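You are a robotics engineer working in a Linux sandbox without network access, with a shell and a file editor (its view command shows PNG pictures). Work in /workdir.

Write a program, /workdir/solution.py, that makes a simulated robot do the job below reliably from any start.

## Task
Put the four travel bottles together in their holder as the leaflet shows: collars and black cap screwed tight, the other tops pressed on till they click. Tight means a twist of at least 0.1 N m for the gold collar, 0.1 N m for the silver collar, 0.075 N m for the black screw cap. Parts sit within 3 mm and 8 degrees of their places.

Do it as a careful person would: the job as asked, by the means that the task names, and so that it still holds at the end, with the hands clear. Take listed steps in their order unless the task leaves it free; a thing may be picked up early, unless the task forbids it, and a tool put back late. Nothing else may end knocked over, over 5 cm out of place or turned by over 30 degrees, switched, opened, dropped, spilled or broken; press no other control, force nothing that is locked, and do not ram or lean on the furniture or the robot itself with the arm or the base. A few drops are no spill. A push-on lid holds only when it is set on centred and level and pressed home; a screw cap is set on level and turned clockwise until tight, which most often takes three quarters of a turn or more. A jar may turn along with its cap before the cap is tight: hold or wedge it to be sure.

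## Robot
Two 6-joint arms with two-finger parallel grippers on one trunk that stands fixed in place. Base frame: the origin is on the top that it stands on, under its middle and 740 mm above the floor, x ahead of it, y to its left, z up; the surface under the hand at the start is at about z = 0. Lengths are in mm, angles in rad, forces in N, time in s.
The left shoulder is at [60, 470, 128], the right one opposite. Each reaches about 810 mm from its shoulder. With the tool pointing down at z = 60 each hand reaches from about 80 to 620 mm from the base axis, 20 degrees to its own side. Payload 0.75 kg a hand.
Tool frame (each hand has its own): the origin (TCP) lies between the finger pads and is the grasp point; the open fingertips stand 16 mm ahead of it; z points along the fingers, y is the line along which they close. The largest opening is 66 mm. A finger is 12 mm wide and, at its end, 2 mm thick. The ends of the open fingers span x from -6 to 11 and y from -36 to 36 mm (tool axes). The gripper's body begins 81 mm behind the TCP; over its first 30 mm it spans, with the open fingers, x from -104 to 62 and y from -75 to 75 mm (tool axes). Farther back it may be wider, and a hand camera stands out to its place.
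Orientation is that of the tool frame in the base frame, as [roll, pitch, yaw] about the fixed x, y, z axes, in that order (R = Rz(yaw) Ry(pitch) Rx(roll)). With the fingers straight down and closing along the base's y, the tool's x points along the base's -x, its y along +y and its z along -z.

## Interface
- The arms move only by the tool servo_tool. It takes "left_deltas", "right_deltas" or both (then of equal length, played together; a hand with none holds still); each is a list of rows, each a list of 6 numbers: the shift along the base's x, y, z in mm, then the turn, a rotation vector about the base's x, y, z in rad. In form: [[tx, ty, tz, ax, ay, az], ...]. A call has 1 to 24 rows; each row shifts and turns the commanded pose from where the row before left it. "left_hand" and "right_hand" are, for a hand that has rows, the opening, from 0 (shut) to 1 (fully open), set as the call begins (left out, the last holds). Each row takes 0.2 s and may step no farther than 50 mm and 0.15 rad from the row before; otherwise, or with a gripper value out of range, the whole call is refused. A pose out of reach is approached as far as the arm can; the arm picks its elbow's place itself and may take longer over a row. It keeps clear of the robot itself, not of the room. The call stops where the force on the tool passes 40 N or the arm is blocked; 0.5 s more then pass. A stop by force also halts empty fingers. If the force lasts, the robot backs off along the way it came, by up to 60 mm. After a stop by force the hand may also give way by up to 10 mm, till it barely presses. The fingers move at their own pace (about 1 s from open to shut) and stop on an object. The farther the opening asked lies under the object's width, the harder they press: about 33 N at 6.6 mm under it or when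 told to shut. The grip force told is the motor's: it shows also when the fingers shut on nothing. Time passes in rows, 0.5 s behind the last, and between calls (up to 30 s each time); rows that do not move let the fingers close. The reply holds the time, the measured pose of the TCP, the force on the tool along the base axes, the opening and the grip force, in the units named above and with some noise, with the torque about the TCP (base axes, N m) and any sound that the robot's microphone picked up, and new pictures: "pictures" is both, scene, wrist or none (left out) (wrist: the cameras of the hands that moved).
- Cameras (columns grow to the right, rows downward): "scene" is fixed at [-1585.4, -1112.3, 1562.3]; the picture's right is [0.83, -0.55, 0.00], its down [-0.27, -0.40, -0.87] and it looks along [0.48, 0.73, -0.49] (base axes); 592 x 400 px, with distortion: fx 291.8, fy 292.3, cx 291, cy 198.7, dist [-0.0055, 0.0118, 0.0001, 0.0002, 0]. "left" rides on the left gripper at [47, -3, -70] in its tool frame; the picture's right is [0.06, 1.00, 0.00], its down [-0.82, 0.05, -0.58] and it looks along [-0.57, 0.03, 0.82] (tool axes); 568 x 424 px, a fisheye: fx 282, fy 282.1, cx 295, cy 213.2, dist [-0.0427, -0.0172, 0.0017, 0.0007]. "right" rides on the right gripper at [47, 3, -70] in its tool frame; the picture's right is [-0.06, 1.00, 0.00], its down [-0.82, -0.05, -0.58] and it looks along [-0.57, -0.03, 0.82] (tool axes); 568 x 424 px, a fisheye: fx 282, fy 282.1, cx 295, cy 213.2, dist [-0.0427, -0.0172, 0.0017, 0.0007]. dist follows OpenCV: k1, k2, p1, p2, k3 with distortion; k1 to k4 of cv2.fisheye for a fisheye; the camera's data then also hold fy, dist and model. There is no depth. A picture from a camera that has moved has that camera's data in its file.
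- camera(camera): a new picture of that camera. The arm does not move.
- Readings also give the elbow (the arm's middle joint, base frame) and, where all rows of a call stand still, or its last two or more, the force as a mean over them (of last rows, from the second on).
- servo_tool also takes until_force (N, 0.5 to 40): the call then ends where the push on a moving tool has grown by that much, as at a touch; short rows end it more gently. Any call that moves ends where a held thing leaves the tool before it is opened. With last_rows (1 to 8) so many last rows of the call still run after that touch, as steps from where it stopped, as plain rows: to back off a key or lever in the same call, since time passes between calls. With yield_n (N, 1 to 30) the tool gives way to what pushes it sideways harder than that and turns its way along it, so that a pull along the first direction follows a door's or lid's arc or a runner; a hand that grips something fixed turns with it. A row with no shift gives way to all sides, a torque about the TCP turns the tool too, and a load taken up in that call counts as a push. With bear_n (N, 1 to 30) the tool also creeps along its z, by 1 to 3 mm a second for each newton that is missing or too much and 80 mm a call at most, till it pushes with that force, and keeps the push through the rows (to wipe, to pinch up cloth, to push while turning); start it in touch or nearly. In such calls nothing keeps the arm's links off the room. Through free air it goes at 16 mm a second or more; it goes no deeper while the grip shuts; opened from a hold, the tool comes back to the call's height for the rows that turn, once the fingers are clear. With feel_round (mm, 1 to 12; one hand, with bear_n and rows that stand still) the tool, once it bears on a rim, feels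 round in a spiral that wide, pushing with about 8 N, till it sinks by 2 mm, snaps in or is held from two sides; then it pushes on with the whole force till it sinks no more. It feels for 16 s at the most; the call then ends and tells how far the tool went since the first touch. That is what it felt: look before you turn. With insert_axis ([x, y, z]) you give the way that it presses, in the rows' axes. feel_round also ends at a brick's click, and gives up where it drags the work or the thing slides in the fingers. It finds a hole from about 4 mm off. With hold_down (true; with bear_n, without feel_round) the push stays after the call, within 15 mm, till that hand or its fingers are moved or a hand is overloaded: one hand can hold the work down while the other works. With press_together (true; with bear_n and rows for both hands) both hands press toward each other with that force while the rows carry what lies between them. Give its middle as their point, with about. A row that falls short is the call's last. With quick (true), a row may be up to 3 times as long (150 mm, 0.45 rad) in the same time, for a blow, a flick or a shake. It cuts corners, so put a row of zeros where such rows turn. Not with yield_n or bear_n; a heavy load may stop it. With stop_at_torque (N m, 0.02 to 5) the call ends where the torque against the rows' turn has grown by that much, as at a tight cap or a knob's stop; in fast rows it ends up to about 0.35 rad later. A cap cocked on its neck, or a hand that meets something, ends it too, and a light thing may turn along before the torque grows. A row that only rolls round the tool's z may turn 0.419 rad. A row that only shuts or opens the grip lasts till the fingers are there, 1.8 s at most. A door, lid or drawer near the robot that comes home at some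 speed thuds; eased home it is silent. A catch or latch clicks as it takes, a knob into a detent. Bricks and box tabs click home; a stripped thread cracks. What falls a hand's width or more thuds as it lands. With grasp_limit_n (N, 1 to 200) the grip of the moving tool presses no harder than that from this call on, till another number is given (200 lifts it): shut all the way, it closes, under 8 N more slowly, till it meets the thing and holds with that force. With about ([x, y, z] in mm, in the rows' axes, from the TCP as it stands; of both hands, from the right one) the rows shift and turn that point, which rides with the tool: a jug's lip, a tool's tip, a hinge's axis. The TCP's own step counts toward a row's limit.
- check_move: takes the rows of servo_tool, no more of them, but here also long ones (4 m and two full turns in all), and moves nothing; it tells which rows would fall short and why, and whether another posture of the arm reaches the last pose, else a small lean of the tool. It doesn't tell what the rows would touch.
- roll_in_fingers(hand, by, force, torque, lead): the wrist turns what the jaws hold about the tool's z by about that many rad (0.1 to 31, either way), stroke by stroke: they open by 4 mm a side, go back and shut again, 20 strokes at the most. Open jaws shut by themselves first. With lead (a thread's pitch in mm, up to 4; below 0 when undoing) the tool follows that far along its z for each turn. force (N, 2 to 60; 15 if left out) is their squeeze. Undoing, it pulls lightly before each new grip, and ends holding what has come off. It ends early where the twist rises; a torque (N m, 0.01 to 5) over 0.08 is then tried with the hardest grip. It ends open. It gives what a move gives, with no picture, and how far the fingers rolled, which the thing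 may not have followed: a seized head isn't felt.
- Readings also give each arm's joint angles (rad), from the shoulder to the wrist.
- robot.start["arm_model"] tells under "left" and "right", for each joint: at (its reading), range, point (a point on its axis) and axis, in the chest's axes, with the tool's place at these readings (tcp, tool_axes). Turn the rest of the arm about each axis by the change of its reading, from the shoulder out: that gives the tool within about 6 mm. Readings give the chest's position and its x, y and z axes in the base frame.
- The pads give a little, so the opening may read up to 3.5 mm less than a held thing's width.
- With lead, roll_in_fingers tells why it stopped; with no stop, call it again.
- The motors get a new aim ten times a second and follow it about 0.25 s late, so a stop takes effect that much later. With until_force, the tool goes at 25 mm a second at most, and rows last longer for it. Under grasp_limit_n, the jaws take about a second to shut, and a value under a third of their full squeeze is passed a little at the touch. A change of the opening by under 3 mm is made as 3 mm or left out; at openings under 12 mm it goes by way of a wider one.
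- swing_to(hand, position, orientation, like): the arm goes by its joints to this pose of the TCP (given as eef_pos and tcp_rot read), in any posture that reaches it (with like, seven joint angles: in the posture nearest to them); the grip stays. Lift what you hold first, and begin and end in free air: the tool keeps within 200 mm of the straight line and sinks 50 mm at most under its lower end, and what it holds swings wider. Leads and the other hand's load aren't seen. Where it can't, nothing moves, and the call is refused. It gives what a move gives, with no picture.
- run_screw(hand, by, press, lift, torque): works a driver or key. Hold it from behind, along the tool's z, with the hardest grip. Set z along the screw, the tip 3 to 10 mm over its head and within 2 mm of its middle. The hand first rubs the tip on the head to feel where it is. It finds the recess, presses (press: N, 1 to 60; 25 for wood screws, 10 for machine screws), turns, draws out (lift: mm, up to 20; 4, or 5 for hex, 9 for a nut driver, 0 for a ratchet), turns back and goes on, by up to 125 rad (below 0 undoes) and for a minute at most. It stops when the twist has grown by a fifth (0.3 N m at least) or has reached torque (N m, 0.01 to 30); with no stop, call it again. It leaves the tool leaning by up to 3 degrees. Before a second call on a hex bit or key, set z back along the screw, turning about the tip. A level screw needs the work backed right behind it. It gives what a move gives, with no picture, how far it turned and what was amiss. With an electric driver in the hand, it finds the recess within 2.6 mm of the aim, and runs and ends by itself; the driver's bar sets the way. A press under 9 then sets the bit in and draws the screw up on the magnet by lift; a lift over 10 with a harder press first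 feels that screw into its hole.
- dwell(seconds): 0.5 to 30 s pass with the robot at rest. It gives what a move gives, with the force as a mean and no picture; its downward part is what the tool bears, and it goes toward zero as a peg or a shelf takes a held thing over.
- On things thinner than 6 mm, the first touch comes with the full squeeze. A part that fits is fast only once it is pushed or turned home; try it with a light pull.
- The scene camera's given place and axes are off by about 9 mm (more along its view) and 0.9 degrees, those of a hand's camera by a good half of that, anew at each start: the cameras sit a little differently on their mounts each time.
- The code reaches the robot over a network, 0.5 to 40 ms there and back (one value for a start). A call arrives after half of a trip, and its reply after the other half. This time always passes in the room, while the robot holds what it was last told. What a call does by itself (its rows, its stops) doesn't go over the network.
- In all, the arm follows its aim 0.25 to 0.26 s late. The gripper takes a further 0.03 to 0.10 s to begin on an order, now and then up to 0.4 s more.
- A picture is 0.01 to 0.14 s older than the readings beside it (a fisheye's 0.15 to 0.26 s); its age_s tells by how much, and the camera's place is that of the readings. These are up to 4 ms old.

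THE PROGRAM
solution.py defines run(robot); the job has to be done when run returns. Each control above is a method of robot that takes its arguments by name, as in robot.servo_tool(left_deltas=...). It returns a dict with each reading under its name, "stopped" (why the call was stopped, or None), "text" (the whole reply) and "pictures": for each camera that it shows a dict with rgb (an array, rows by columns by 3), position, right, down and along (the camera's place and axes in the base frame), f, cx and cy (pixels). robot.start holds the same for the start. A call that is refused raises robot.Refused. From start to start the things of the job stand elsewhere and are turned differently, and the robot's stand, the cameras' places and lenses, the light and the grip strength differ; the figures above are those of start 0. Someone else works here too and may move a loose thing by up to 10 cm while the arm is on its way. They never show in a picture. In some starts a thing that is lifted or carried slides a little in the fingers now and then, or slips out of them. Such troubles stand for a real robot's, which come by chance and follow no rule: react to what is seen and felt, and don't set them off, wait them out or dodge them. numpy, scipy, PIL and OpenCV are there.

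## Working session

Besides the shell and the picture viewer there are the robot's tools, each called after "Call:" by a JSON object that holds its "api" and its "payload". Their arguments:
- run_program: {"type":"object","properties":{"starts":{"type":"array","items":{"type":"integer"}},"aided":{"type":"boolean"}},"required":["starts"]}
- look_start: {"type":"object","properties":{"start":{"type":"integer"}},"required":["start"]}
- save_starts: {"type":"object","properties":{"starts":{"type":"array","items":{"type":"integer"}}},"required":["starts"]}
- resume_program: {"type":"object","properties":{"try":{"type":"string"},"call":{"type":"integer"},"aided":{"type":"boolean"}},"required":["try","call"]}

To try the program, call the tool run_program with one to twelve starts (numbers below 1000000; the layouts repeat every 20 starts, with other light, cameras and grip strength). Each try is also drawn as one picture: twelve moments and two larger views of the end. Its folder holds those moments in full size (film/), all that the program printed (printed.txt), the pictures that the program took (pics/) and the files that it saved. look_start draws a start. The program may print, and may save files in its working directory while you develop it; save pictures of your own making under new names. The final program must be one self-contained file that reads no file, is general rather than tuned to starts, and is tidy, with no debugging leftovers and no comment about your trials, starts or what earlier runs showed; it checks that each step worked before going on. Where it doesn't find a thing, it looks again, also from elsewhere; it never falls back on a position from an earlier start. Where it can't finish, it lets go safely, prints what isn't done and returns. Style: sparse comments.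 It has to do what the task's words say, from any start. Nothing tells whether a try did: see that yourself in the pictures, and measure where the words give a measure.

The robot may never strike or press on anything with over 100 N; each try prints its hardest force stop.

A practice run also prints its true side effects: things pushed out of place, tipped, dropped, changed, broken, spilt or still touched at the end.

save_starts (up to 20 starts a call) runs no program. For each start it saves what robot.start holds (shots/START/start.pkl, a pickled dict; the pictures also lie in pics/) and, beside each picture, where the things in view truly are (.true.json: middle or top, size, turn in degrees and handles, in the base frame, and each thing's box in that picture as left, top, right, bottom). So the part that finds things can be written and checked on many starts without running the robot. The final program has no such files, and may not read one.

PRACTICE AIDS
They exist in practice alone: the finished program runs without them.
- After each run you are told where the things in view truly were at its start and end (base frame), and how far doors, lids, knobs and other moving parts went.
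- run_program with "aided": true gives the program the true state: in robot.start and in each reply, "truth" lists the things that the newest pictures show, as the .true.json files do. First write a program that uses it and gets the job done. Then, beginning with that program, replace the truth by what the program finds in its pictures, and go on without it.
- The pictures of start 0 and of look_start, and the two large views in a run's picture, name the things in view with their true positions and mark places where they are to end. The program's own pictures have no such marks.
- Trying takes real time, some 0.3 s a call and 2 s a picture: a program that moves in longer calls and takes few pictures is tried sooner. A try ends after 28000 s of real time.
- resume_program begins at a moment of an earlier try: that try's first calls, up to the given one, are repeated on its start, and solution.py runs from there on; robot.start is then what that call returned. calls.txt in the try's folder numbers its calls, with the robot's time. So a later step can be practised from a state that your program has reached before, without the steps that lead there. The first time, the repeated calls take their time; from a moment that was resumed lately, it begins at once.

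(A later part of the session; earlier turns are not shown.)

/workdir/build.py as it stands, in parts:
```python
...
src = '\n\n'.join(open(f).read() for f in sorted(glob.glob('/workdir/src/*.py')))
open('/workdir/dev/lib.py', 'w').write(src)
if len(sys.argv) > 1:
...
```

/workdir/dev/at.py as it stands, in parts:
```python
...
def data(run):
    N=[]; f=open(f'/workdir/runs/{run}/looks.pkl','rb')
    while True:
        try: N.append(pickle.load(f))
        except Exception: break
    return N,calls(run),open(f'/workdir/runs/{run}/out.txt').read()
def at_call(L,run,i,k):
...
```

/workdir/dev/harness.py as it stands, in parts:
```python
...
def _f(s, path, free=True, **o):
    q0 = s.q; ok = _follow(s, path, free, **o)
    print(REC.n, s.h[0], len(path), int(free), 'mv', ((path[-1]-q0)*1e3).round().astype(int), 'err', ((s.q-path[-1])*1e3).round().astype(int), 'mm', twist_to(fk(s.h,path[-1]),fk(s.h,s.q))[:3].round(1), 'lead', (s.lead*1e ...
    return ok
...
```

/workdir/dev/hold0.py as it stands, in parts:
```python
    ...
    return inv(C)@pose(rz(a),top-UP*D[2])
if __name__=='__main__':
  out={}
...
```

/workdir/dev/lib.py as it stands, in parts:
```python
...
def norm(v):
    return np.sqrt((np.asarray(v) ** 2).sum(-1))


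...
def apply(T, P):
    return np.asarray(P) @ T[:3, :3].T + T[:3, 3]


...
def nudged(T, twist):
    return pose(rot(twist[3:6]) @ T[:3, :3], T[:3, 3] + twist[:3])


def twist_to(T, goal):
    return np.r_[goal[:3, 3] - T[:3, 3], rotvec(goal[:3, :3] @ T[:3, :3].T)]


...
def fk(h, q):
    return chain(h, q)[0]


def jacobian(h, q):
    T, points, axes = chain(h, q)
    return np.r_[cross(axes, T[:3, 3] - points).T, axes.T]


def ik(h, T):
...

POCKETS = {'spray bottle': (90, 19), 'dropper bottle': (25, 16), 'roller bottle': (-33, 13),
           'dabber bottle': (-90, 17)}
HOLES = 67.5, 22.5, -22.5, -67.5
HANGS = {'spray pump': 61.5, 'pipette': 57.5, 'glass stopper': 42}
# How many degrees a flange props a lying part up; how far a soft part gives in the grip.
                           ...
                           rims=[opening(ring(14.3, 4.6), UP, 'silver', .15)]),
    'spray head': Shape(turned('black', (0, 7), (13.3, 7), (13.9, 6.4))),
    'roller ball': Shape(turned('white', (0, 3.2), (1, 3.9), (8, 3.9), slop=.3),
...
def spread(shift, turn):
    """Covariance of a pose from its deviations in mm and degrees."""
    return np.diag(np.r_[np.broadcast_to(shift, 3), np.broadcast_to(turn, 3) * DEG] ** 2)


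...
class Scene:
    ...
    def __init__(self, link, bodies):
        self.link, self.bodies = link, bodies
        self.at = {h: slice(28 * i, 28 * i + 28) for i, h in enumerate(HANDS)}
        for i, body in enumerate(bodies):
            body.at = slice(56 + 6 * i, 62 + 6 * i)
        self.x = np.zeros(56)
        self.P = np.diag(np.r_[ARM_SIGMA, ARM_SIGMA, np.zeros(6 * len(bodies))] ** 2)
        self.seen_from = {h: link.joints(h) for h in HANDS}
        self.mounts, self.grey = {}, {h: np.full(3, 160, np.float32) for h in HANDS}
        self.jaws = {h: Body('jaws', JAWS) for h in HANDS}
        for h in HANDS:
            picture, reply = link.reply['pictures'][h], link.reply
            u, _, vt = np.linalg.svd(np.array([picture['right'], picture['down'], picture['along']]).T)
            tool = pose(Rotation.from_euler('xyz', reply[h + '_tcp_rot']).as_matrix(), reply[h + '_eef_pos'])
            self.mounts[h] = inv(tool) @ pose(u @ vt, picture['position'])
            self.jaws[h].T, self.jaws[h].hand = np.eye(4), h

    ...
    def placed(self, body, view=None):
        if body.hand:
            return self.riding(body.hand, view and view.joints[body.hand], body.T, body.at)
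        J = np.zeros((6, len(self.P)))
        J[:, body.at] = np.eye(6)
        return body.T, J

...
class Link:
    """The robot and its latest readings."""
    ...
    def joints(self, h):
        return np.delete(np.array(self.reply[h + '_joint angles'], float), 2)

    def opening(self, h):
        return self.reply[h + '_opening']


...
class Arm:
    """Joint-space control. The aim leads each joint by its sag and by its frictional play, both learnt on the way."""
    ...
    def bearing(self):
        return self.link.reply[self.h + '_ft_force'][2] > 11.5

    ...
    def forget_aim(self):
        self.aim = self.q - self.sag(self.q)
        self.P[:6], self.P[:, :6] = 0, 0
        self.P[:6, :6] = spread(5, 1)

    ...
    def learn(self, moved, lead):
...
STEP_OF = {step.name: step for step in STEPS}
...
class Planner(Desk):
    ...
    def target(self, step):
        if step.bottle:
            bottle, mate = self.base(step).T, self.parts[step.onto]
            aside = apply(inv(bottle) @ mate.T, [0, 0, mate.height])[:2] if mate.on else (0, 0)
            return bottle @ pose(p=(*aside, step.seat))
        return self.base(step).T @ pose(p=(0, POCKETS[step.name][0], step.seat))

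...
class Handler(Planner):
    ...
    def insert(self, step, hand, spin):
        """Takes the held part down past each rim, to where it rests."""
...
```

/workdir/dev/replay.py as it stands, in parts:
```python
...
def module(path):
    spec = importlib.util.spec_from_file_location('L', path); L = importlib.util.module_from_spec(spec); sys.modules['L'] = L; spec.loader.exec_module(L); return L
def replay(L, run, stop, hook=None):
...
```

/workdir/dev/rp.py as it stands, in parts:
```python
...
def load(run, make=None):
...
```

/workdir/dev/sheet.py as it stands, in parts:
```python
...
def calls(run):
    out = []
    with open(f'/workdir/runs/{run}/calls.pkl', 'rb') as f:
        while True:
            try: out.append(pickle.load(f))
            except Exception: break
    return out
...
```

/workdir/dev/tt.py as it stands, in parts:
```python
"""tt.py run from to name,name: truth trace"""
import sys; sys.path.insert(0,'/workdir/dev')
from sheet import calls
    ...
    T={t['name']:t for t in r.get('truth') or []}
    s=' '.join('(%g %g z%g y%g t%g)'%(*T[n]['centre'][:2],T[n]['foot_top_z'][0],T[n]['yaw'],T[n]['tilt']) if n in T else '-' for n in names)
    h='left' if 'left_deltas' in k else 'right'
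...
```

```bash
cd /workdir && cat dev/tt.py; cat > /tmp/head.py <<'E'
import sys,re; sys.path.insert(0,'/workdir/dev')
from at import *
L=module('/workdir/dev/lib.py')
def trace(run,lo,hi,name='spray head',mate='spray pump',bot='spray bottle',k=11):
    N,C,t=data(run); TR={}
    for i in range(hi+1):
        new={x['name']:x for x in C[i][2].get('truth') or []}; TR.update(new)
        if i<lo or 'time_s' not in C[i][2]: continue
        job=at_call(L,run,i,k); sc=job.scene; p=job.parts[name]; m=job.parts[mate]; h=job.active; r=C[i][2]
        T=sc.placed(p)[0] if p.T is not None else np.eye(4); top=L.apply(m.T,[0,0,m.height])
        s='%d %s n%d est %s tcp %s F%s op%.1f'%(i,h[0],len(C[i][1].get(h+'_deltas',[])),(T[:3,3]-top).round(1),np.array(r[h+'_eef_pos']),np.round(r[h+'_ft_force']).astype(int),r[h+'_opening'])
        if name in new: s+=' TRUE %s tilt %s | b%s t%s est stem-b %s b-hold %s'%(np.array([*new[name]['centre'][:2],new[name]['foot_top_z'][0]]),new[name]['tilt'],np.array(TR[mate]['centre'][:2]),TR[mate]['tilt'],(top-job.parts[bot].T[:3,3])[:2].round(1),(job.parts[bot].T[:3,3]-job.target(L.STEP_OF[bot])[:3,3])[:2].round(1))
        print(re.sub(r'\.(?=[ \]])','',re.sub(' +',' ',s)))
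if __name__=='__main__': trace(sys.argv[1],int(sys.argv[2]),int(sys.argv[3]))
E
python /tmp/head.py 037_start256 459 477;  python /tmp/head.py 037_start256 488 504
```

```text
"""tt.py run from to name,name: truth trace"""
import sys; sys.path.insert(0,'/workdir/dev')
from sheet import calls
import numpy as np
run,a,b=sys.argv[1],int(sys.argv[2]),int(sys.argv[3]); names=sys.argv[4].split(',')
last=None
for i,(n,k,r) in enumerate(calls(run)):
    if not a<=i<=b: continue
    T={t['name']:t for t in r.get('truth') or []}
    s=' '.join('(%g %g z%g y%g t%g)'%(*T[n]['centre'][:2],T[n]['foot_top_z'][0],T[n]['yaw'],T[n]['tilt']) if n in T else '-' for n in names)
    h='left' if 'left_deltas' in k else 'right'
    hd=[l for l in r.get('text','').splitlines() if l.startswith('heard')]
    if (T and s!=last) or hd or len(sys.argv)>5: print(i,h[0],np.array(r.get(h+'_eef_pos',[])),np.round(r.get(h+'_ft_force',[])).astype(int),r.get(h+'_opening'),s if T else '',*hd)
    if T: last=s
459 r n3 est [ -84.7 -455.6 -106 ] tcp [ 226 -495.7 17.5] F[-1 2 -4] op32.0 TRUE [ 215 -497 0] tilt 0 | b[290 -40] t0 est stem-b [ 0.2 -0.1] b-hold [-0.3 0.1]
460 r n3 est [ -84.7 -455.6 -106 ] tcp [ 223.5 -495 16.1] F[2 0 3] op32.0 TRUE [ 215 -497 0] tilt 0 | b[290 -40] t0 est stem-b [ 0.2 -0.1] b-hold [-0.3 0.1]
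461 r n2 est [ -84.7 -455.6 -106 ] tcp [ 224.5 -495.2 18 ] F[ 3 1 -6] op32.0 TRUE [ 215 -497 0] tilt 0 | b[290 -40] t0 est stem-b [ 0.2 -0.1] b-hold [-0.3 0.1]
462 r n6 est [ -84.7 -455.6 -106 ] tcp [ 224.6 -495.6 18 ] F[3 0 0] op13.3 TRUE [ 215 -498 0] tilt 0 | b[290 -40] t0 est stem-b [ 0.2 -0.1] b-hold [-0.3 0.1]
463 r n5 est [ -84.7 -455.6 -106 ] tcp [ 224.3 -496.9 48.7] F[-1 0 -6] op13.3 TRUE [ 214 -500 30] tilt 0 | b[290 -40] t0 est stem-b [ 0.2 -0.1] b-hold [-0.3 0.1]
464 r n24 est [ -84.7 -455.6 -106 ] tcp [ 359.4 -178.9 139.2] F[-8 -9 -2] op13.3 TRUE [ 367 -184 124] tilt 4 | b[290 -40] t0 est stem-b [ 0.2 -0.1] b-hold [-0.3 0.1]
465 r n10 est [-9.2 -1 15.8] tcp [271.7 -38.9 135.5] F[-2 -8 -1] op13.3 TRUE [281 -41 122] tilt 0 | b[290 -40] t0 est stem-b [ 0.2 -0.1] b-hold [-0.3 0.2]
466 r n4 est [-1.8 -4.1 3.8] tcp [278.8 -41.9 122.8] F[-3 -5 1] op13.3 TRUE [288 -44 109] tilt 0 | b[290 -40] t0 est stem-b [ 0.2 -0.1] b-hold [-0.3 0.2]
467 r n3 est [-1.4 -3.2 2.1] tcp [279.2 -41.1 122.1] F[-1 -5 1] op13.3 TRUE [288 -43 109] tilt 0 | b[290 -40] t0 est stem-b [ 0.2 -0.1] b-hold [-0.3 0.2]
468 r n3 est [-1.5 -3.5 3.1] tcp [279.2 -41.3 122.1] F[ -4 -12 -2] op13.3 TRUE [288 -43 109] tilt 0 | b[290 -40] t0 est stem-b [ 0.2 -0.1] b-hold [-0.3 0.2]
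469 r n3 est [-1.5 -3.5 3.1] tcp [279.2 -41.3 122.1] F[-4 -9 -2] op13.3 TRUE [288 -43 109] tilt 0 | b[290 -40] t0 est stem-b [ 0.2 -0.1] b-hold [-0.3 0.2]
470 r n3 est [-1.3 -2.9 2.8] tcp [279.3 -41 122.2] F[ -5 -14 -2] op13.3 TRUE [288 -43 109] tilt 0 | b[290 -40] t0 est stem-b [ 0.2 -0.1] b-hold [-0.3 0.2]
471 r n3 est [-1.3 -2.9 2.8] tcp [279.3 -41 122.2] F[ -5 -15 -2] op13.3 TRUE [288 -43 109] tilt 0 | b[290 -40] t0 est stem-b [ 0.2 -0.1] b-hold [-0.3 0.2]
472 r n3 est [-1.3 -2.9 2.8] tcp [279.3 -41 121.3] F[ -5 -16 -2] op13.3 TRUE [288 -43 108] tilt 0 | b[290 -40] t0 est stem-b [ 0.2 -0.1] b-hold [-0.3 0.2]
473 r n3 est [-0.9 -1.8 0.5] tcp [279.8 -40 119.5] F[ -6 -14 1] op13.3 TRUE [289 -42 106] tilt 0 | b[290 -40] t0 est stem-b [ 0.2 -0.1] b-hold [-0.3 0.2]
474 r n4 est [-1.6 -1.9 0.3] tcp [279.6 -40.4 119.5] F[ 3 4 15] op13.3 TRUE [289 -42 106] tilt 1 | b[290 -40] t0 est stem-b [ 0.2 -0.1] b-hold [-0.3 0.2]
475 r n2 est [-1.4 -2.4 0.1] tcp [279.5 -40.7 119.4] F[ 5 14 6] op13.3 TRUE [289 -43 106] tilt 1 | b[290 -40] t0 est stem-b [ 0.2 -0.1] b-hold [-0.3 0.2]
476 r n2 est [-1.6 -3.1 -1.3] tcp [279.2 -41.3 118.2] F[5 9 2] op61.9 TRUE [288 -45 98] tilt 43 | b[290 -40] t0 est stem-b [ 0.2 -0.1] b-hold [-0.3 0.2]
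477 r n6 est [ 0 0 -1.3] tcp [278.7 -43.5 149.1] F[ 0 0 -6] op61.9 TRUE [288 -45 98] tilt 43 | b[290 -40] t0 est stem-b [ 0.2 -0.1] b-hold [-0.2 -0.1]
488 r n3 est [ 0 -0.1 -1.8] tcp [287.1 -52 125.1] F[-6 -8 -2] op32.0 TRUE [288 -45 98] tilt 43 | b[290 -40] t0 est stem-b [0.1 0 ] b-hold [-0 0.1]
489 r n3 est [ 0 -0.1 -1.8] tcp [289.6 -51.4 126 ] F[-2 -4 0] op32.0 TRUE [288 -45 98] tilt 43 | b[290 -40] t0 est stem-b [0.1 0 ] b-hold [-0 0.1]
490 r n6 est [ 0 -0.1 -1.8] tcp [289.5 -51.4 126.1] F[-1 -1 0] op12.9 TRUE [289 -45 98] tilt 43 | b[290 -40] t1 est stem-b [0.1 0 ] b-hold [-0 0.1]
491 r n5 est [ 0 -0.1 -1.8] tcp [287.7 -53.7 154.3] F[ 2 -1 -8] op12.9 TRUE [289 -48 126] tilt 43 | b[291 -42] t2 est stem-b [0.1 0 ] b-hold [-0 0.1]
492 r n12 est [ 1 1.5 11.2] tcp [285.1 -40 142.2] F[ -8 -17 -5] op12.9 TRUE [289 -43 122] tilt 0 | b[289 -42] t1 est stem-b [ 0.4 -1.5] b-hold [-1 -0]
493 r n4 est [-1.9 -3.5 4.1] tcp [282.5 -44.2 134.6] F[ -9 -16 -4] op12.9 TRUE [287 -48 115] tilt 3 | b[295 -37] t8 est stem-b [ 0.4 -1.5] b-hold [-0.9 -0.1]
494 r n4 est [-2.6 -4.5 3.8] tcp [282.6 -44.5 134 ] F[ -8 -15 -4] op12.9 TRUE [286 -48 114] tilt 4 | b[288 -40] t2 est stem-b [ 0.4 -1.5] b-hold [-0.9 -0.1]
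495 r n3 est [-2.2 -3.8 2.8] tcp [282.7 -43.8 133 ] F[ -8 -16 -4] op12.9 TRUE [286 -47 113] tilt 4 | b[290 -40] t0 est stem-b [ 0.4 -1.5] b-hold [-0.9 -0.1]
496 r n3 est [-1.9 -3.3 1.5] tcp [283.3 -43.1 132.4] F[ -9 -16 -4] op12.9 TRUE [287 -47 112] tilt 5 | b[290 -40] t0 est stem-b [ 0.4 -1.5] b-hold [-0.9 -0.1]
497 r n3 est [-1.4 -2.1 2.2] tcp [283.6 -41.9 132.5] F[ -8 -15 -4] op12.9 TRUE [287 -46 112] tilt 5 | b[290 -40] t0 est stem-b [ 0.4 -1.5] b-hold [-0.9 -0.1]
498 r n3 est [-1.4 -2.1 2.2] tcp [283.6 -41.9 132.5] F[ -8 -14 -4] op12.9 TRUE [287 -46 112] tilt 5 | b[290 -40] t0 est stem-b [ 0.4 -1.5] b-hold [-0.9 -0.1]
499 r n3 est [-1.4 -2.1 2.2] tcp [283.6 -41.9 132.5] F[ -8 -14 -3] op12.9 TRUE [287 -46 112] tilt 5 | b[290 -40] t0 est stem-b [ 0.4 -1.5] b-hold [-0.9 -0.1]
500 r n3 est [-0.7 -1.2 -4.8] tcp [284.2 -40.9 126 ] F[0 0 2] op12.9 TRUE [288 -44 106] tilt 4 | b[290 -40] t0 est stem-b [ 0.4 -1.5] b-hold [-0.9 -0.1]
501 r n4 est [-1.2 -2.6 -6.8] tcp [283.7 -42.3 123.2] F[ 0 1 12] op12.9 TRUE [287 -46 103] tilt 11 | b[290 -40] t0 est stem-b [ 0.4 -1.5] b-hold [-0.9 -0.1]
502 r n2 est [-1.3 -2.8 -7.3] tcp [283.7 -42.3 123.4] F[ 8 14 6] op12.9 TRUE [287 -46 103] tilt 11 | b[290 -40] t0 est stem-b [ 0.4 -1.5] b-hold [-0.9 -0.1]
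503 r n2 est [-0.9 -2.2 -8.7] tcp [283.9 -41.7 122 ] F[6 9 3] op62.6 TRUE [280 -67 26] tilt 61 | b[290 -40] t0 est stem-b [ 0.4 -1.5] b-hold [-0.9 -0.1]
504 r n6 est [-0 -0 -1.4] tcp [283 -44.4 155.3] F[-10 -17 -4] op62.6 TRUE [280 -67 26] tilt 61 | b[290 -40] t0 est stem-b [ 0.5 -1.3] b-hold [-0.3 0.3]
```

```bash
cd /workdir && awk '$1>=465 && $1<=473 || $1>=494 && $1<=500' runs/037_start256/ctl.txt | tr -s ' ' | cut -c1-170; echo; python /tmp/head.py 035_start231 454 462
```

```text
465 r 33 1 mv [ 1622 694 -1401 -560 444 -1217] err [ 13 -22 40 14 -20 18] mm [-9.1 -0.8 -1.8] lead [ 6 28 -41 -6 17 -11] play [ 4.7 10.7 8.3 2.2 2.1 4. ]
466 r 3 0 mv [-12 26 0 -13 -23 -1] err [ -2 -17 28 7 -8 3] mm [-1.6 -4.4 0.1] lead [ -3 28 -28 -9 6 -7] play [ 4.7 10.7 8.3 2.2 2.1 4. ]
467 r 2 1 mv [ 0 16 -27 -2 7 -3] err [ 0 -14 29 2 -14 3] mm [-1.4 -3.2 -1.5] lead [ 0 21 -32 -4 13 -7] play [ 4.7 10.8 8.4 2.1 2.2 4. ]
468 r 2 1 mv [ 0 14 -29 -2 14 -3] err [ 0 -16 29 2 -12 3] mm [-1.6 -3.5 -0.5] lead [ 0 23 -33 -4 12 -7] play [ 4.7 10.8 8.5 2.1 2.3 4.1]
469 r 2 1 mv [ 0 16 -29 -2 12 -3] err [ 0 -16 29 2 -12 3] mm [-1.6 -3.5 -0.5] lead [ 0 24 -34 -4 12 -7] play [ 4.7 10.9 8.6 2.1 2.4 4.1]
470 r 2 1 mv [ 0 16 -29 -2 12 -3] err [ 0 -13 25 2 -11 3] mm [-1.4 -2.9 -0.8] lead [ 0 22 -31 -4 12 -7] play [ 4.7 10.9 8.7 2.1 2.4 4.1]
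471 r 2 1 mv [ 0 13 -25 -2 11 -3] err [ 0 -13 25 2 -11 3] mm [-1.4 -2.9 -0.8] lead [ 0 22 -31 -4 12 -7] play [ 4.7 11. 8.8 2.1 2.5 4.1]
472 r 2 1 mv [ 0 13 -25 -2 11 -3] err [ 0 -13 25 2 -11 3] mm [-1.4 -2.9 -0.8] lead [ 0 22 -31 -4 12 -7] play [ 4.7 11. 8.8 2.1 2.5 4.1]
473 r 2 0 mv [ 0 16 -13 -2 -2 4] err [ 0 -10 10 2 -1 -1] mm [-0.9 -1.7 1.9] lead [ 0 20 -19 -4 -2 5] play [ 4.7 11. 8.8 2.1 2.5 4.1]
494 r 3 1 mv [ 0 57 -95 1 67 31] err [ 0 -31 56 0 -25 -3] mm [-2.7 -4.7 -0. ] lead [ 0 33 -54 -1 22 7] play [ 4.9 11.3 9.3 2.3 2.6 4.7]
495 r 2 1 mv [ 0 31 -56 0 25 3] err [ 0 -22 44 0 -18 1] mm [-2.2 -3.9 -1.1] lead [ 0 28 -46 -1 17 4] play [ 4.9 11.4 9.4 2.3 2.6 4.8]
496 r 2 1 mv [ 0 22 -44 0 18 -1] err [ 0 -11 30 0 -8 1] mm [-1.9 -3.3 -2.4] lead [ 0 21 -36 -1 10 -1] play [ 5. 11.4 9.5 2.3 2.6 4.8]
497 r 2 1 mv [ 0 11 -30 0 8 -1] err [ 0 -6 18 0 -3 1] mm [-1.3 -2.2 -1.7] lead [ 0 17 -26 -1 6 -1] play [ 5. 11.4 9.5 2.3 2.6 4.8]
498 r 2 1 mv [ 0 6 -18 0 3 -1] err [ 0 -6 18 0 -3 1] mm [-1.3 -2.2 -1.7] lead [ 0 17 -25 -1 6 -1] play [ 5. 11.5 9.5 2.3 2.6 4.8]
499 r 2 1 mv [ 0 6 -18 0 3 -1] err [ 0 -6 18 0 -3 1] mm [-1.3 -2.2 -1.7] lead [ 0 17 -26 -1 6 -1] play [ 5. 11.5 9.6 2.3 2.6 4.8]
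500 r 2 0 mv [ 0 5 0 0 -14 0] err [ 0 -3 19 0 -10 0] mm [-0.7 -1.3 -3.7] lead [ 0 14 -19 0 8 0] play [ 5. 11.5 9.6 2.3 2.6 4.8]

454 r n20 est [ 1 -0.2 22.1] tcp [287.2 107 148.1] F[ -5 -20 -4] op13.6 TRUE [291 110 128] tilt 1 | b[290 110] t0 est stem-b [0.3 0.2] b-hold [-0.8 -0.1]
455 r n4 est [-0.4 1.5 6.7] tcp [285.7 108.8 131.5] F[1 2 4] op13.6 TRUE [289 112 111] tilt 1 | b[290 110] t0 est stem-b [0.3 0.2] b-hold [-0.8 -0.2]
456 r n3 est [-0.9 1 3.3] tcp [285.5 107.8 127.6] F[ 6 19 1] op13.6 TRUE [289 111 107] tilt 1 | b[290 110] t0 est stem-b [0.3 0.2] b-hold [-0.8 -0.2]
457 r n2 est [-0.3 -0.2 3.2] tcp [286.1 106.7 127.9] F[ 2 6 -2] op13.6 TRUE [289 110 108] tilt 1 | b[290 110] t0 est stem-b [0.3 0.2] b-hold [-0.8 -0.2]
458 r n3 est [0.2 1.1 3.9] tcp [286.2 108 128.1] F[ 4 16 3] op13.6 TRUE [290 111 108] tilt 1 | b[290 110] t0 est stem-b [0.3 0.2] b-hold [-0.8 -0.2]
459 r n4 est [-2.4 1.3 1.4] tcp [284.6 108.2 126.2] F[ -3 -14 4] op13.6 TRUE [288 111 106] tilt 2 | b[290 110] t0 est stem-b [0.3 0.2] b-hold [-0.8 -0.2]
460 r n4 est [-2.1 0.7 0.9] tcp [284.3 108 126.3] F[ -2 -12 6] op13.6 TRUE [287 111 106] tilt 3 | b[289 110] t0 est stem-b [0.3 0.2] b-hold [-0.8 -0.2]
461 r n2 est [-2.3 1.4 2.5] tcp [284.1 108 127.7] F[ -4 -14 -4] op13.6 TRUE [287 111 107] tilt 3 | b[290 110] t0 est stem-b [0.3 0.2] b-hold [-0.8 -0.2]
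462 r n2 est [-2.2 2 2.7] tcp [284.4 109 128.1] F[1 1 1] op61.8 TRUE [285 112 97] tilt 49 | b[290 110] t0 est stem-b [0.3 0.2] b-hold [-0.8 -0.2]
```

```bash
cd /workdir && awk '$1>=452 && $1<=463 || $1>=505 && $1<=512' runs/037_start256/ctl.txt | tr -s ' ' | sed 's/play.*//' | cut -c1-170; grep -E "TEXT|STOP" runs/037_start256/out.txt | grep -v snap | head; python - <<'E'
import sys; sys.path.insert(0,'/workdir/dev')
from sheet import calls
C=calls('037_start256')
for i in range(452,466):
    print(i,[l[:200] for l in C[i][2].get('text','').splitlines() if not l.startswith(('time_s','left_','right_','chest'))], len(C[i][1].get('right_deltas',[])))
E
```

```text
452 r 5 1 mv [ 0 -40 -71 -1 111 2] err [ 0 -10 9 -3 -4 7] mm [-0.7 -1.7 1.3] lead [ 1 -2 -18 3 5 -1] 
453 r 14 1 mv [-1250 -177 613 78 95 -1346] err [-23 7 -7 -9 -1 -18] mm [ 0.9 -6.1 -0.4] lead [10 11 6 7 0 9] 
454 r 4 1 mv [ 26 73 41 15 -112 11] err [-17 3 3 -7 -3 -14] mm [-1.9 -3.5 -1.1] lead [15 9 6 7 0 15] 
455 r 3 1 mv [ 18 43 12 9 -57 8] err [-13 -2 3 -3 -1 -10] mm [-1.4 -2.3 -0.1] lead [14 12 5 5 -1 12] 
456 r 2 1 mv [ 0 3 -2 13 2 -6] err [-3 8 -5 -5 0 -6] mm [ 0.5 -1.8 -0.9] lead [ 4 5 -4 7 2 1] 
457 r 2 1 mv [16 -9 4 -5 -1 22] err [-8 -5 2 -7 1 -5] mm [-1.2 -2.2 0.5] lead [10 -7 6 3 0 8] 
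458 r 2 1 mv [ 0 6 -1 13 0 -5] err [-1 1 1 -4 0 -9] mm [-1.1 -0.6 -0.4] lead [ 2 10 -10 6 0 4] 
459 r 2 1 mv [ 0 -1 -1 5 0 8] err [-2 -3 -5 -2 2 -4] mm [ 1.5 -1.3 1.1] lead [ 3 -9 -4 4 -2 8] 
460 r 2 1 mv [ 0 3 5 4 -2 2] err [-2 3 1 -2 0 -2] mm [-1. -0.3 -0.6] lead [ 3 8 7 4 -2 6] 
461 r 1 1 mv [ 0 -3 -1 3 0 -1] err [ 0 -6 1 -1 0 -1] mm [ 0.1 -0.3 0.9] lead [ 1 -6 -1 4 0 2] 
463 r 4 0 mv [ 0 -93 -32 -5 124 14] err [-5 -5 0 -5 -2 -3] mm [ 0.2 -2.1 0.6] lead [ 5 -6 -8 3 4 7] 
505 r 15 1 mv [ 87 -387 587 -106 -598 1375] err [ 2 3 1 -1 3 -5] mm [-1. -0.3 -1.9] lead [ 4 -2 -10 -2 2 8] 
507 r 10 1 mv [ -40 67 -104 208 172 -668] err [ 0 -13 22 0 -8 0] mm [-1.6 -3.2 -0.5] lead [ -6 24 -31 3 10 -5] 
508 r 16 1 mv [ -14 87 -141 36 -59 1468] err [ 0 -17 31 1 -15 -7] mm [-1.9 -3.3 -1. ] lead [ -6 27 -39 2 10 10] 
509 r 15 1 mv [ -29 -119 185 -33 45 -1419] err [ -3 -12 23 1 -5 0] mm [-1.3 -4.5 -1.5] lead [ -4 1 -14 -3 9 -3] 
510 r 15 1 mv [-1133 -880 622 -134 203 -631] err [-20 -13 3 -2 3 -24] mm [-3. -4.1 1.5] lead [ 7 1 3 -1 2 14] 
511 l 13 1 mv [1049 679 -668 0 -14 177] err [ 2 -2 -2 -2 1 5] mm [-0.3 -0. 1.5] lead [ 4 10 -7 2 -2 1] 
512 l 9 1 mv [ -31 200 -188 111 -246 -557] err [-4 -4 1 4 -1 0] mm [1. 1.1 1.6] lead [-2 12 -9 0 -1 -5] 
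452 ["right joints allow a turn about the tool's z of: [1.571, -4.538]"] 6
453 ["right joints allow a turn about the tool's z of: [2.793, -3.142]"] 15
454 ["right joints allow a turn about the tool's z of: [2.793, -3.142]"] 5
455 ["right joints allow a turn about the tool's z of: [2.793, -3.142]"] 4
456 ["right joints allow a turn about the tool's z of: [2.967, -3.142]"] 3
457 ["right joints allow a turn about the tool's z of: [2.793, -3.142]"] 3
458 ["right joints allow a turn about the tool's z of: [2.793, -3.142]"] 3
459 ["right joints allow a turn about the tool's z of: [2.793, -3.142]"] 3
460 ["right joints allow a turn about the tool's z of: [2.793, -3.142]"] 3
461 ["right joints allow a turn about the tool's z of: [2.793, -3.142]"] 2
462 ["right joints allow a turn about the tool's z of: [2.793, -3.142]"] 6
463 ["right joints allow a turn about the tool's z of: [2.793, -3.142]"] 5
464 ["right joints allow a turn about the tool's z of: [3.84, -2.269]"] 24
465 ["right joints allow a turn about the tool's z of: [4.014, -1.92]"] 10
```

```bash
cd /workdir && awk '$2=="r" && $3>=3 && $4==1 && $1<453' runs/037_start256/ctl.txt | sed -E 's/ r .*mm//; s/lead.*//' | tr -s ' ' | tail -42 | tr '\n' ' '; cat > /tmp/bias.py <<'E'
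import glob,re,numpy as np
for f in sorted(glob.glob('/workdir/runs/03[457]_*/ctl.txt')):
    out=[]
    for h in 'lr':
        R=[]
        for l in open(f):
            w=l.split()
            if w[1]==h and w[3]=='1' and 2<=int(w[2])<=8: R.append([int(w[0]),*map(float,re.search(r'mm \[([^\]]*)\]',l).group(1).split())])
        R=np.array(R); M=np.array([np.median(R[i:i+10,1:],0) for i in range(len(R)-9)]); n=np.linalg.norm(M,axis=1); i=n.argmax()
        if n[i]>1.5: out.append('%s %d %s n%d'%(h,R[i,0],M[i].round(1),(n>1.5).sum()))
    if out: print(f.split('/')[3],out)
E
echo; python /tmp/bias.py
```

```text
140 [ 0.5 -0.5 0.9]  151 [-1.1 -0.6 0.4]  152 [-1.1 -0.1 0.2]  153 [-0.3 -0.9 0.8]  154 [ 0. -0.3 0.4]  157 [-0.5 -0.6 0.2]  169 [-0.2 -0.1 -2.6]  171 [-0.2 -0.4 -2.3]  172 [-0.5 -0.2 1.2]  173 [ 0.4 -0.7 1.1]  208 [ 0.9 -1.1 -1.7]  210 [-1.7 -1.9 0.4]  211 [ 0.4 -2.1 -0.1]  212 [-0.7 -1.1 0.7]  242 [-0.8 -1.4 -2. ]  244 [-0.7 -2. -0. ]  245 [0. 0.8 7. ]  246 [-0.5 -3.3 -0.3]  253 [ 0. -1.3 -3.9]  265 [ 0.9 -1. -1.7]  266 [-0.5 -1.3 -0.5]  267 [ 0.2 -1.2 0.2]  268 [-2.2 -0.9 -0.5]  306 [-0.5 -0.6 -1.4]  308 [ 0.3 -1.7 -1.1]  309 [-1.6 -2.6 -1. ]  310 [-0.9 -2.5 -1. ]  344 [-1.2 -1.6 0. ]  345 [-0.2 -1.8 0.3]  346 [-2.2 -3.9 -0.5]  347 [-1. -0.7 1.4]  348 [-2.3 -2.4 -0.6]  356 [ 0.6 -2.6 -0.9]  363 [-0.4 -0.9 -0.3]  370 [-0.5 -1.1 -0.9]  372 [-1.1 -2.3 -1.1]  373 [-1. -3.9 -1.2]  374 [-1.4 -1.6 -0.5]  410 [-0.7 -2.4 0.8]  412 [-0.6 -3.5 -2.8]  414 [-1. -3.6 -1.8]  452 [-0.7 -1.7 1.3]  
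034_start180 ['r 172 [-0.  -0.2 -2. ] n8']
034_start183 ['l 493 [ 0.4 -0.2  1.8] n5']
034_start187 ['l 489 [ 1.   0.1 -1.4] n4', 'r 70 [-0.5  0.2 -1.7] n4']
034_start190 ['l 454 [-0.4  1.2 -0.8] n1', 'r 133 [-0.2 -0.2 -2.6] n5']
034_start191 ['r 541 [-0.2 -1.5 -1.6] n5']
034_start192 ['l 540 [ 0.4 -0.5  1.6] n1', 'r 89 [ 0.2  0.2 -1.8] n11']
034_start193 ['l 229 [-0.4  0.6  1.3] n1', 'r 464 [ 0.1  0.6 -1.6] n3']
034_start196 ['r 465 [0.2 1.3 1.8] n28']
034_start198 ['r 65 [ 0.4  0.4 -2. ] n1']
034_start199 ['r 114 [ 0.4  0.  -1.6] n4']
034_start206 ['l 304 [ 0.2 -0.2  1.5] n2', 'r 544 [-0.5 -0.7 -1.5] n13']
035_start220 ['l 305 [-0.4 -0.   2. ] n3']
035_start221 ['l 394 [-0.   1.3 -1.7] n34']
035_start222 ['r 94 [0.3 0.1 1.8] n5']
035_start224 ['l 38 [ 0.3  0.2 -1.8] n4']
035_start225 ['l 268 [-0.2  0.6 -1.4] n3', 'r 528 [-0.2 -0.6 -1.8] n2']
035_start229 ['l 106 [-0.1  0.  -1.6] n2', 'r 109 [-0.1  0.2  1.6] n1']
035_start233 ['l 213 [0.4 0.  1.6] n1', 'r 102 [ 0.  -0.2 -1.8] n4']
035_start234 ['r 400 [ 0.   0.2 -1.5] n2']
035_start235 ['l 29 [ 0.2  0.  -1.6] n1']
037_start228 ['l 277 [ 0.2  0.4 -2. ] n11', 'r 478 [0.5 1.3 1.2] n3']
037_start243 ['l 29 [ 0.8 -0.1  1.4] n2', 'r 110 [ 0.  -0.2 -1.8] n3']
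037_start246 ['l 286 [-0.2  0.4 -1.5] n2', 'r 467 [-0.2 -0.1 -1.6] n2']
037_start248 ['l 74 [0.2 0.2 1.5] n6', 'r 15 [ 0.  -0.6 -2.2] n5']
037_start250 ['l 408 [-0.5  1.  -1.4] n11', 'r 91 [ 0.2 -0.2 -2.8] n10']
037_start252 ['r 387 [0.4 1.4 1. ] n8']
037_start254 ['l 329 [ 1.3 -0.9 -0.4] n6']
037_start256 ['r 545 [-1.6 -2.4 -2.3] n116']
037_start258 ['r 323 [-0.4 -0.4 -1.6] n9']
037_start259 ['l 514 [-0.1  0.2 -1.6] n1', 'r 116 [0.6 0.4 2.2] n24']
```

```bash
cd /workdir && cat > /tmp/hstat.py <<'E'
import sys,re,glob,os; sys.path.insert(0,'/workdir/dev')
from at import *
L=module('/workdir/dev/lib.py')
for d in sorted(glob.glob('/workdir/runs/03[57]_*')):
    run=os.path.basename(d); t=open(d+'/out.txt').read()
    m=re.search(r'\[(\d+) \d+s\] spray head take (\w+) (\S+)(?:(?!spray head take).)*?\[(\d+) \d+s\]   press (\w+)(.*?)(left [^\n]*|TROUBLE)',t,re.S)
    if not m: continue
    i=int(m.group(4)); N,C,_=data(run); out=[]
    look=max(n[0] for n in N if n[0]<=i)
    ctl=[int(l.split()[0]) for l in open(d+'/ctl.txt') if look<int(l.split()[0])<=i]; e=ctl[-1]
    for j in (e-1,e,e+1,i+1):
        job=at_call(L,run,j,11); p=job.parts['spray head']; mm=job.parts['spray pump']
        out.append((job.scene.placed(p)[0][:3,3]-L.apply(mm.T,[0,0,mm.height])).round(1))
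    r=re.search(r'z\d+ yaw\S+ tilt\d+',m.group(7))
    print(re.sub(r'\.(?=[ \]])','',re.sub(' +',' ','%s %s %s n%d %s %s %s'%(run[9:],m.group(2)[0],m.group(3),e-look,' '.join(map(str,out)),m.group(5),re.sub('yaw\S+ ','',r.group(0)) if r else 'FELL'))))
E
python /tmp/hstat.py 2>&1 | grep -v -i warn
```

```text
  print(re.sub(r'\.(?=[ \]])','',re.sub(' +',' ','%s %s %s n%d %s %s %s'%(run[9:],m.group(2)[0],m.group(3),e-look,' '.join(map(str,out)),m.group(5),re.sub('yaw\S+ ','',r.group(0)) if r else 'FELL'))))
220 r 0 n4 [ 0.3 -0.5 4.1] [ 0.4 -0.3 -1 ] [ 0.2 -0.7 -3.5] [-0 -0.1 -6 ] True z99 tilt1
221 l -15 n7 [0 1.1 3.8] [ 0.3 0.7 -0.2] [ 0.4 -0.1 -2 ] [ 0.5 0.8 -1.8] False z104 tilt1
222 r 15 n4 [ 0.6 -0.7 3.7] [ 0.2 -0.1 1 ] [-0 -0.4 -1.7] [-0.6 0.3 -1.3] False z104 tilt1
224 r 45 n5 [ 0.3 -0 5.5] [0.2 0.4 0.8] [-2.1 -0.9 -2 ] [-1.9 -0.5 -1.2] False z102 tilt3
225 r -15 n2 [ 0.1 -0.2 4.7] [0.2 0.2 1.3] [-0.4 -0.9 -2.1] [-0.1 -0.6 -2 ] False z102 tilt1
229 l -30 n1 [0.4 0.1 3.2] [ 0 -0.2 0 ] [-0.2 -0 -2.2] [-0.2 -0.2 -1.6] False z102 tilt1
231 r -30 n3 [-0.3 -0.2 3.2] [0.2 1.1 3.9] [-2.4 1.3 1.4] [-2.3 1.4 2.5] False FELL
233 r -30 n5 [-0 -0 3.7] [-0.1 2.3 1 ] [-0 -0.8 -1 ] [-0.4 -0.1 -1 ] False z102 tilt1
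234 r 15 n2 [0.2 0.5 5.7] [-0.6 1 0.9] [-0.9 0.1 -0.8] [-0.8 0.4 -0.1] False z104 tilt1
235 r -15 n3 [-0.1 -0.4 3.3] [-0.5 0.2 -1.3] [-0 -0.6 -1.6] [ 0.1 -0.4 -1.4] False z103 tilt0
237 l -30 n2 [-0.6 0.6 3.4] [0.2 0 0.1] [ 0.2 -0 -1.2] [ 0 0.3 -1.7] False z104 tilt1
228 r -15 n2 [-0 -0.6 3.3] [0.4 0.5 0.3] [ 0.2 -0.7 -0.4] [ 0.2 -0.7 -0.4] False z104 tilt2
240 r 0 n3 [0.5 0.6 5.5] [0.1 1.3 3.4] [-0.3 -0.8 -1.4] [-0 -1.7 -6.1] True z99 tilt1
243 l 15 n1 [ 0.4 -0.5 3.2] [ 0.3 0 -0 ] [-0 0.2 -1.7] [ 0.3 0.4 -1.7] False z104 tilt1
246 r 15 n1 [ 0.2 -0.7 3.8] [0.5 0.2 0.5] [ 0.8 -1 -1.2] [ 0.9 -0.6 -1.1] False z103 tilt0
247 r -15 n1 [-0.4 0.3 5.4] [0.7 2.2 4 ] [ 0.4 0.2 -1.8] [ 0.5 0.8 -3.6] False z102 tilt1
248 r 15 n1 [-0.4 -0.7 5.6] [-0.1 -0.1 0.4] [-0.6 -0.5 -2.3] [-0.5 -0.3 -2.3] False z103 tilt1
250 r -30 n4 [-0.2 -0.8 2.3] [ 0.6 -0.8 1.6] [-1.5 -2.3 -0.4] [-1.6 -2.7 -1.2] False z104 tilt2
252 r 0 n3 [0.3 0.3 3.5] [-0.1 -0.3 0.1] [-0.9 0.2 -0.4] [-1.4 -2.4 -8 ] True z99 tilt1
254 r -15 n4 [-0.7 -0.1 2.8] [ 0.4 0.6 -0.4] [ 0.1 0.8 -2 ] [ 0.2 1 -1.8] False z103 tilt1
256 r -30 n7 [-1.3 -2.9 2.8] [-0.9 -1.8 0.5] [-1.6 -1.9 0.3] [-1.4 -2.4 0.1] False FELL
258 r -30 n7 [-0.1 0.1 2.9] [-0.4 0.7 -0 ] [ 0.4 -0.4 -1.7] [ 0.1 0.4 -1.2] False z103 tilt1
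259 r 15 n5 [-0.1 0.5 3.4] [ 0 -2.2 -0.4] [ 0.2 -2.2 -1.9] [ 0.4 -1.8 -1.8] False z103 tilt2
```

```bash
cd /workdir && cat > /tmp/events.py <<'E'
import sys,glob,os; sys.path.insert(0,'/workdir/dev')
from replay import *
L=module('/workdir/dev/lib.py'); EV=[]
_call=L.Link.call
def call(s,c,**k):
    r=_call(s,c,**k)
    for h in L.HANDS:
        if h+'_deltas' in k: EV.append((h,'rows',np.array(k[h+'_deltas']),s.joints(h),s.robot.n,np.array(r[h+'_ft_force']+r[h+'_moment']) if isinstance(r[h+'_moment'],list) else np.r_[r[h+'_ft_force'],r[h+'_moment']]))
    return r
L.Link.call=call
_l=L.Arm.learn; _f=L.Arm.forget_aim
def l(s,m,lead): EV.append((s.h,'learn',m,lead)); return _l(s,m,lead)
def f(s): EV.append((s.h,'forget',s.q)); return _f(s)
L.Arm.learn=l; L.Arm.forget_aim=f
for run in sys.argv[1:]:
    EV.clear(); replay(L,run,535 if '256' in run else 80 if '240' in run else 9999); pickle.dump(EV,open(f'/tmp/ev_{run}.pkl','wb'))
E
(python /tmp/events.py $(cd runs; ls -d 037_* | grep -v 240) > /tmp/ev1.log 2>&1 &) ; timeout 570 python /tmp/events.py $(cd runs; ls -d 035_* | grep -v 228 | head -8) 2>&1 | tail; cat /tmp/ev1.log; ls /tmp/ev_* | wc -l
```

```text
15
```

```bash
cd /workdir && cat > /tmp/filt.py <<'E'
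import sys,glob,math; sys.path.insert(0,'/workdir/dev')
from replay import *
L=module('/workdir/dev/lib.py')
class K:
    def joints(s,h): return s.q
def sim(EV,h,mm,deg,trace=None):
    k=K(); E=[e for e in EV if e[0]==h]; k.q=E[0][2]; a=L.Arm(k,h); out=[]; raw=L.fk(h,a.aim)
    for e in E[1:]:
        if e[1]=='rows':
            T=L.fk(h,a.aim)
            for r in e[2]: T=L.nudged(T,r); raw=L.nudged(raw,r)
            q=L.ik(h,T); k.q=e[3]; n=e[4]
            if q is None: a.forget_aim(); continue
            q[5]+=2*np.pi*round((k.q[5]-q[5])/2/np.pi); a.aim=q
            a.P[:6,:6]+=L.spread(mm,deg)
        elif e[1]=='forget': a.forget_aim()
        else:
            moved,lead=e[2:]; slid=(abs(moved)>1.5*L.TICK)&(moved*lead>0)
            inn=np.where(slid,np.sign(lead)*a.play-a.lead,-np.sign(a.lead)*np.maximum(abs(a.lead)-a.play,0))
            if L.norm(moved)<.12 and n>30: out.append((L.jacobian(h,k.q)@inn)[:3])
            a.learn(moved,lead)
            if trace is not None: trace.append((n,L.twist_to(raw,L.fk(h,a.aim))[:3].round(1)))
    return np.array(out)
D={f[8:-4]:pickle.load(open(f,'rb')) for f in sorted(glob.glob('/tmp/ev_*.pkl'))}
for mm,deg in (0,0),(.05,0),(.1,0),(.2,0),(.3,0),(.1,.01),(.1,.03),(.2,.02):
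    R={r:np.vstack([sim(EV,h,mm,deg) for h in L.HANDS]) for r,EV in D.items()}; A=np.vstack(list(R.values())); n=L.norm(A[:,:2])
    print(mm,deg,len(D),'rms',np.sqrt((A**2).mean(0)).round(3),'xy 50/90/99',np.percentile(n,[50,90,99]),'256:',[np.sqrt((R[r]**2).mean(0)) for r in R if '256' in r])
E
sleep 100; ls /tmp/ev_* | wc -l; timeout 450 python /tmp/filt.py
```

```text
17Traceback (most recent call last):
  File "/tmp/filt.py", line 26, in <module>
    R={r:np.vstack([sim(EV,h,mm,deg) for h in L.HANDS]) for r,EV in D.items()}; A=np.vstack(list(R.values())); n=L.norm(A[:,:2])
         ~~~~~~~~~^^^^^^^^^^^^^^^^^^^^^^^^^^^^^^^^^^^^^
    return _nx.concatenate(arrs, 0, dtype=dtype, casting=casting)
           ~~~~~~~~~~~~~~~^^^^^^^^^^^^^^^^^^^^^^^^^^^^^^^^^^^^^^^
ValueError: all the input array dimensions except for the concatenation axis must match exactly, but along dimension 1, the array at index 0 has size 0 and the array at index 1 has size 3
```

```bash
cd /workdir && cat /tmp/ev1.log; ls -la /tmp/ev_* | awk '{printf "%s %s; ", $5, substr($9,9)}'; sed -i 's/return np.array(out)/return np.array(out).reshape(-1,3)/' /tmp/filt.py; timeout 550 python /tmp/filt.py
```

```text
268428 035_start220.pkl; 308534 035_start221.pkl; 285323 035_start222.pkl; 274324 035_start224.pkl; 291428 035_start225.pkl; 275868 035_start229.pkl; 304292 035_start231.pkl; 278293 035_start233.pkl; 282940 037_start228.pkl; 291283 037_start243.pkl; 274409 037_start246.pkl; 298048 037_start247.pkl; 268628 037_start248.pkl; 296206 037_start250.pkl; 264088 037_start252.pkl; 287448 037_start254.pkl; 278470 037_start256.pkl; 0 0 17 rms [0.67 0.86 1.55] xy 50/90/99 [0.76 1.65 3.23] 256: [array([1.08, 1.72, 1.41])]
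0.05 0 17 rms [0.57 0.64 1.52] xy 50/90/99 [0.64 1.35 2.18] 256: [array([0.58, 0.72, 1.38])]
0.1 0 17 rms [0.57 0.64 1.52] xy 50/90/99 [0.64 1.33 2.15] 256: [array([0.56, 0.69, 1.37])]
0.2 0 17 rms [0.58 0.65 1.54] xy 50/90/99 [0.65 1.36 2.19] 256: [array([0.57, 0.66, 1.39])]
0.3 0 17 rms [0.59 0.66 1.56] xy 50/90/99 [0.65 1.38 2.25] 256: [array([0.57, 0.66, 1.44])]
0.1 0.01 17 rms [0.56 0.63 1.51] xy 50/90/99 [0.63 1.34 2.1 ] 256: [array([0.57, 0.69, 1.36])]
0.1 0.03 17 rms [0.57 0.63 1.51] xy 50/90/99 [0.65 1.34 2.09] 256: [array([0.58, 0.69, 1.35])]
0.2 0.02 17 rms [0.57 0.64 1.53] xy 50/90/99 [0.65 1.35 2.06] 256: [array([0.58, 0.67, 1.39])]
```

```bash
cd /workdir && python - <<'E'
s=open('/tmp/filt.py').read(); s=s[:s.index('for mm,deg in')]
s+='''
D={r:v for r,v in D.items() if r[-3:] in ('256','221','228','252','250','254')}
def rounded(EV,a,b): return [(*e[:2],np.c_[e[2][:,:3].round(a),e[2][:,3:].round(b)],*e[3:]) if e[1]=='rows' else e for e in EV]
for a,b in (9,9),(1,9),(1,3),(2,3),(1,4):
    A=np.vstack([sim(rounded(EV,a,b),h,0,0) for h in L.HANDS for EV in D.values()]); print(a,b,np.sqrt((A**2).mean(0)))
for r,h in ('037_start256','right'),('035_start221','left'):
    t=[]; sim(D[r],h,.1,.01,t); print(r,' '.join('%d%s'%x for x in t[::6]).replace('  ',' '))
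'''
open('/tmp/filt2.py','w').write(s)
E
timeout 500 python /tmp/filt2.py
```

```text
9 9 [0.75 1.09 1.57]
1 9 [0.54 0.66 1.47]
1 3 [0.76 0.86 1.77]
2 3 [0.88 1.15 1.74]
1 4 [0.54 0.67 1.48]
037_start256 2[ 0.8 -0.8 -1.4] 14[-0.2 -0.7 -1.5] 20[ 0.2 -0.3 -1.6] 52[ 0.5 0.4 -1.3] 60[ 0.5 0.1 -1.2] 71[ 0.1 -0.4 -0.8] 84[ 0.4 -0.1 -0.6] 99[ 0.6 -0.4 -0.6] 112[ 0.6 -0.5 -0.8] 126[ 0.4 -0.4 -0.4] 137[ 0.3 -0.8 -0.7] 157[ 0.3 -0.8 -0.3] 171[-0.2 -1.5 -1. ] 212[-0.6 -2.1 -0.8] 245[-0.7 -3.7 -1.1] 255[-0.7 -3. -0.4] 267[-0.4 -2.8 -0.6] 310[-0.3 -2.9 -0.9] 316[-0.5 -3.2 -1. ] 349[-1.3 -4.1 -0.8] 359[-1.3 -4. -0.7] 372[-1.1 -4.1 -1. ] 410[-1.4 -4.8 -1.2] 417[-1.3 -5.6 -1.6] 454[-2.3 -6.3 -1.7] 460[-2.3 -6.5 -1.6] 470[-2.4 -6.9 -1.7] 481[-2.6 -6.7 -1.7] 487[-2.1 -6.7 -1.9] 496[-2.4 -6.9 -1.9] 507[-2.3 -6.3 -1.5] 525[-2.7 -6.2 -2.2] 531[-3.1 -6.5 -2.3]
035_start221 1[-0.6 0.4 -0.7] 13[-0.3 0.5 -0.4] 26[-0.2 0.2 -0.9] 39[-0.3 0.4 -1.2] 52[-0.3 0.1 -1.1] 65[-0.7 0.3 -1.1] 79[-0.5 0.4 -0.8] 87[-0.2 0.5 -0.6] 117[-0.5 0.4 -1. ] 123[-0.6 0.7 -0.9] 137[-0.6 0.7 -1.3] 147[-0.6 1. -1.3] 183[-0.1 1. -1.3] 228[ 0.1 1.2 -1.1] 281[ 0.5 2.5 -1.8] 320[ 0.4 2.9 -1.9] 353[ 0.1 3.1 -1.7] 375[-0.2 2.9 -1.1] 387[-0.  2.7 -0.9] 399[ 0.5 3.1 -0.8] 439[ 1.  3.3 -1.4] 473[ 1.7 4.6 -2.1] 479[ 1.7 4.7 -1.5] 489[ 2.7 4.4 -1.6] 499[ 3.  4.5 -1.9] 509[ 2.8 4.6 -2. ] 519[ 2.9 4.8 -2.2] 533[ 2.7 5.1 -2.4] 541[ 3.  4.6 -2.5] 579[ 2.7 4.5 -2.7]
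```

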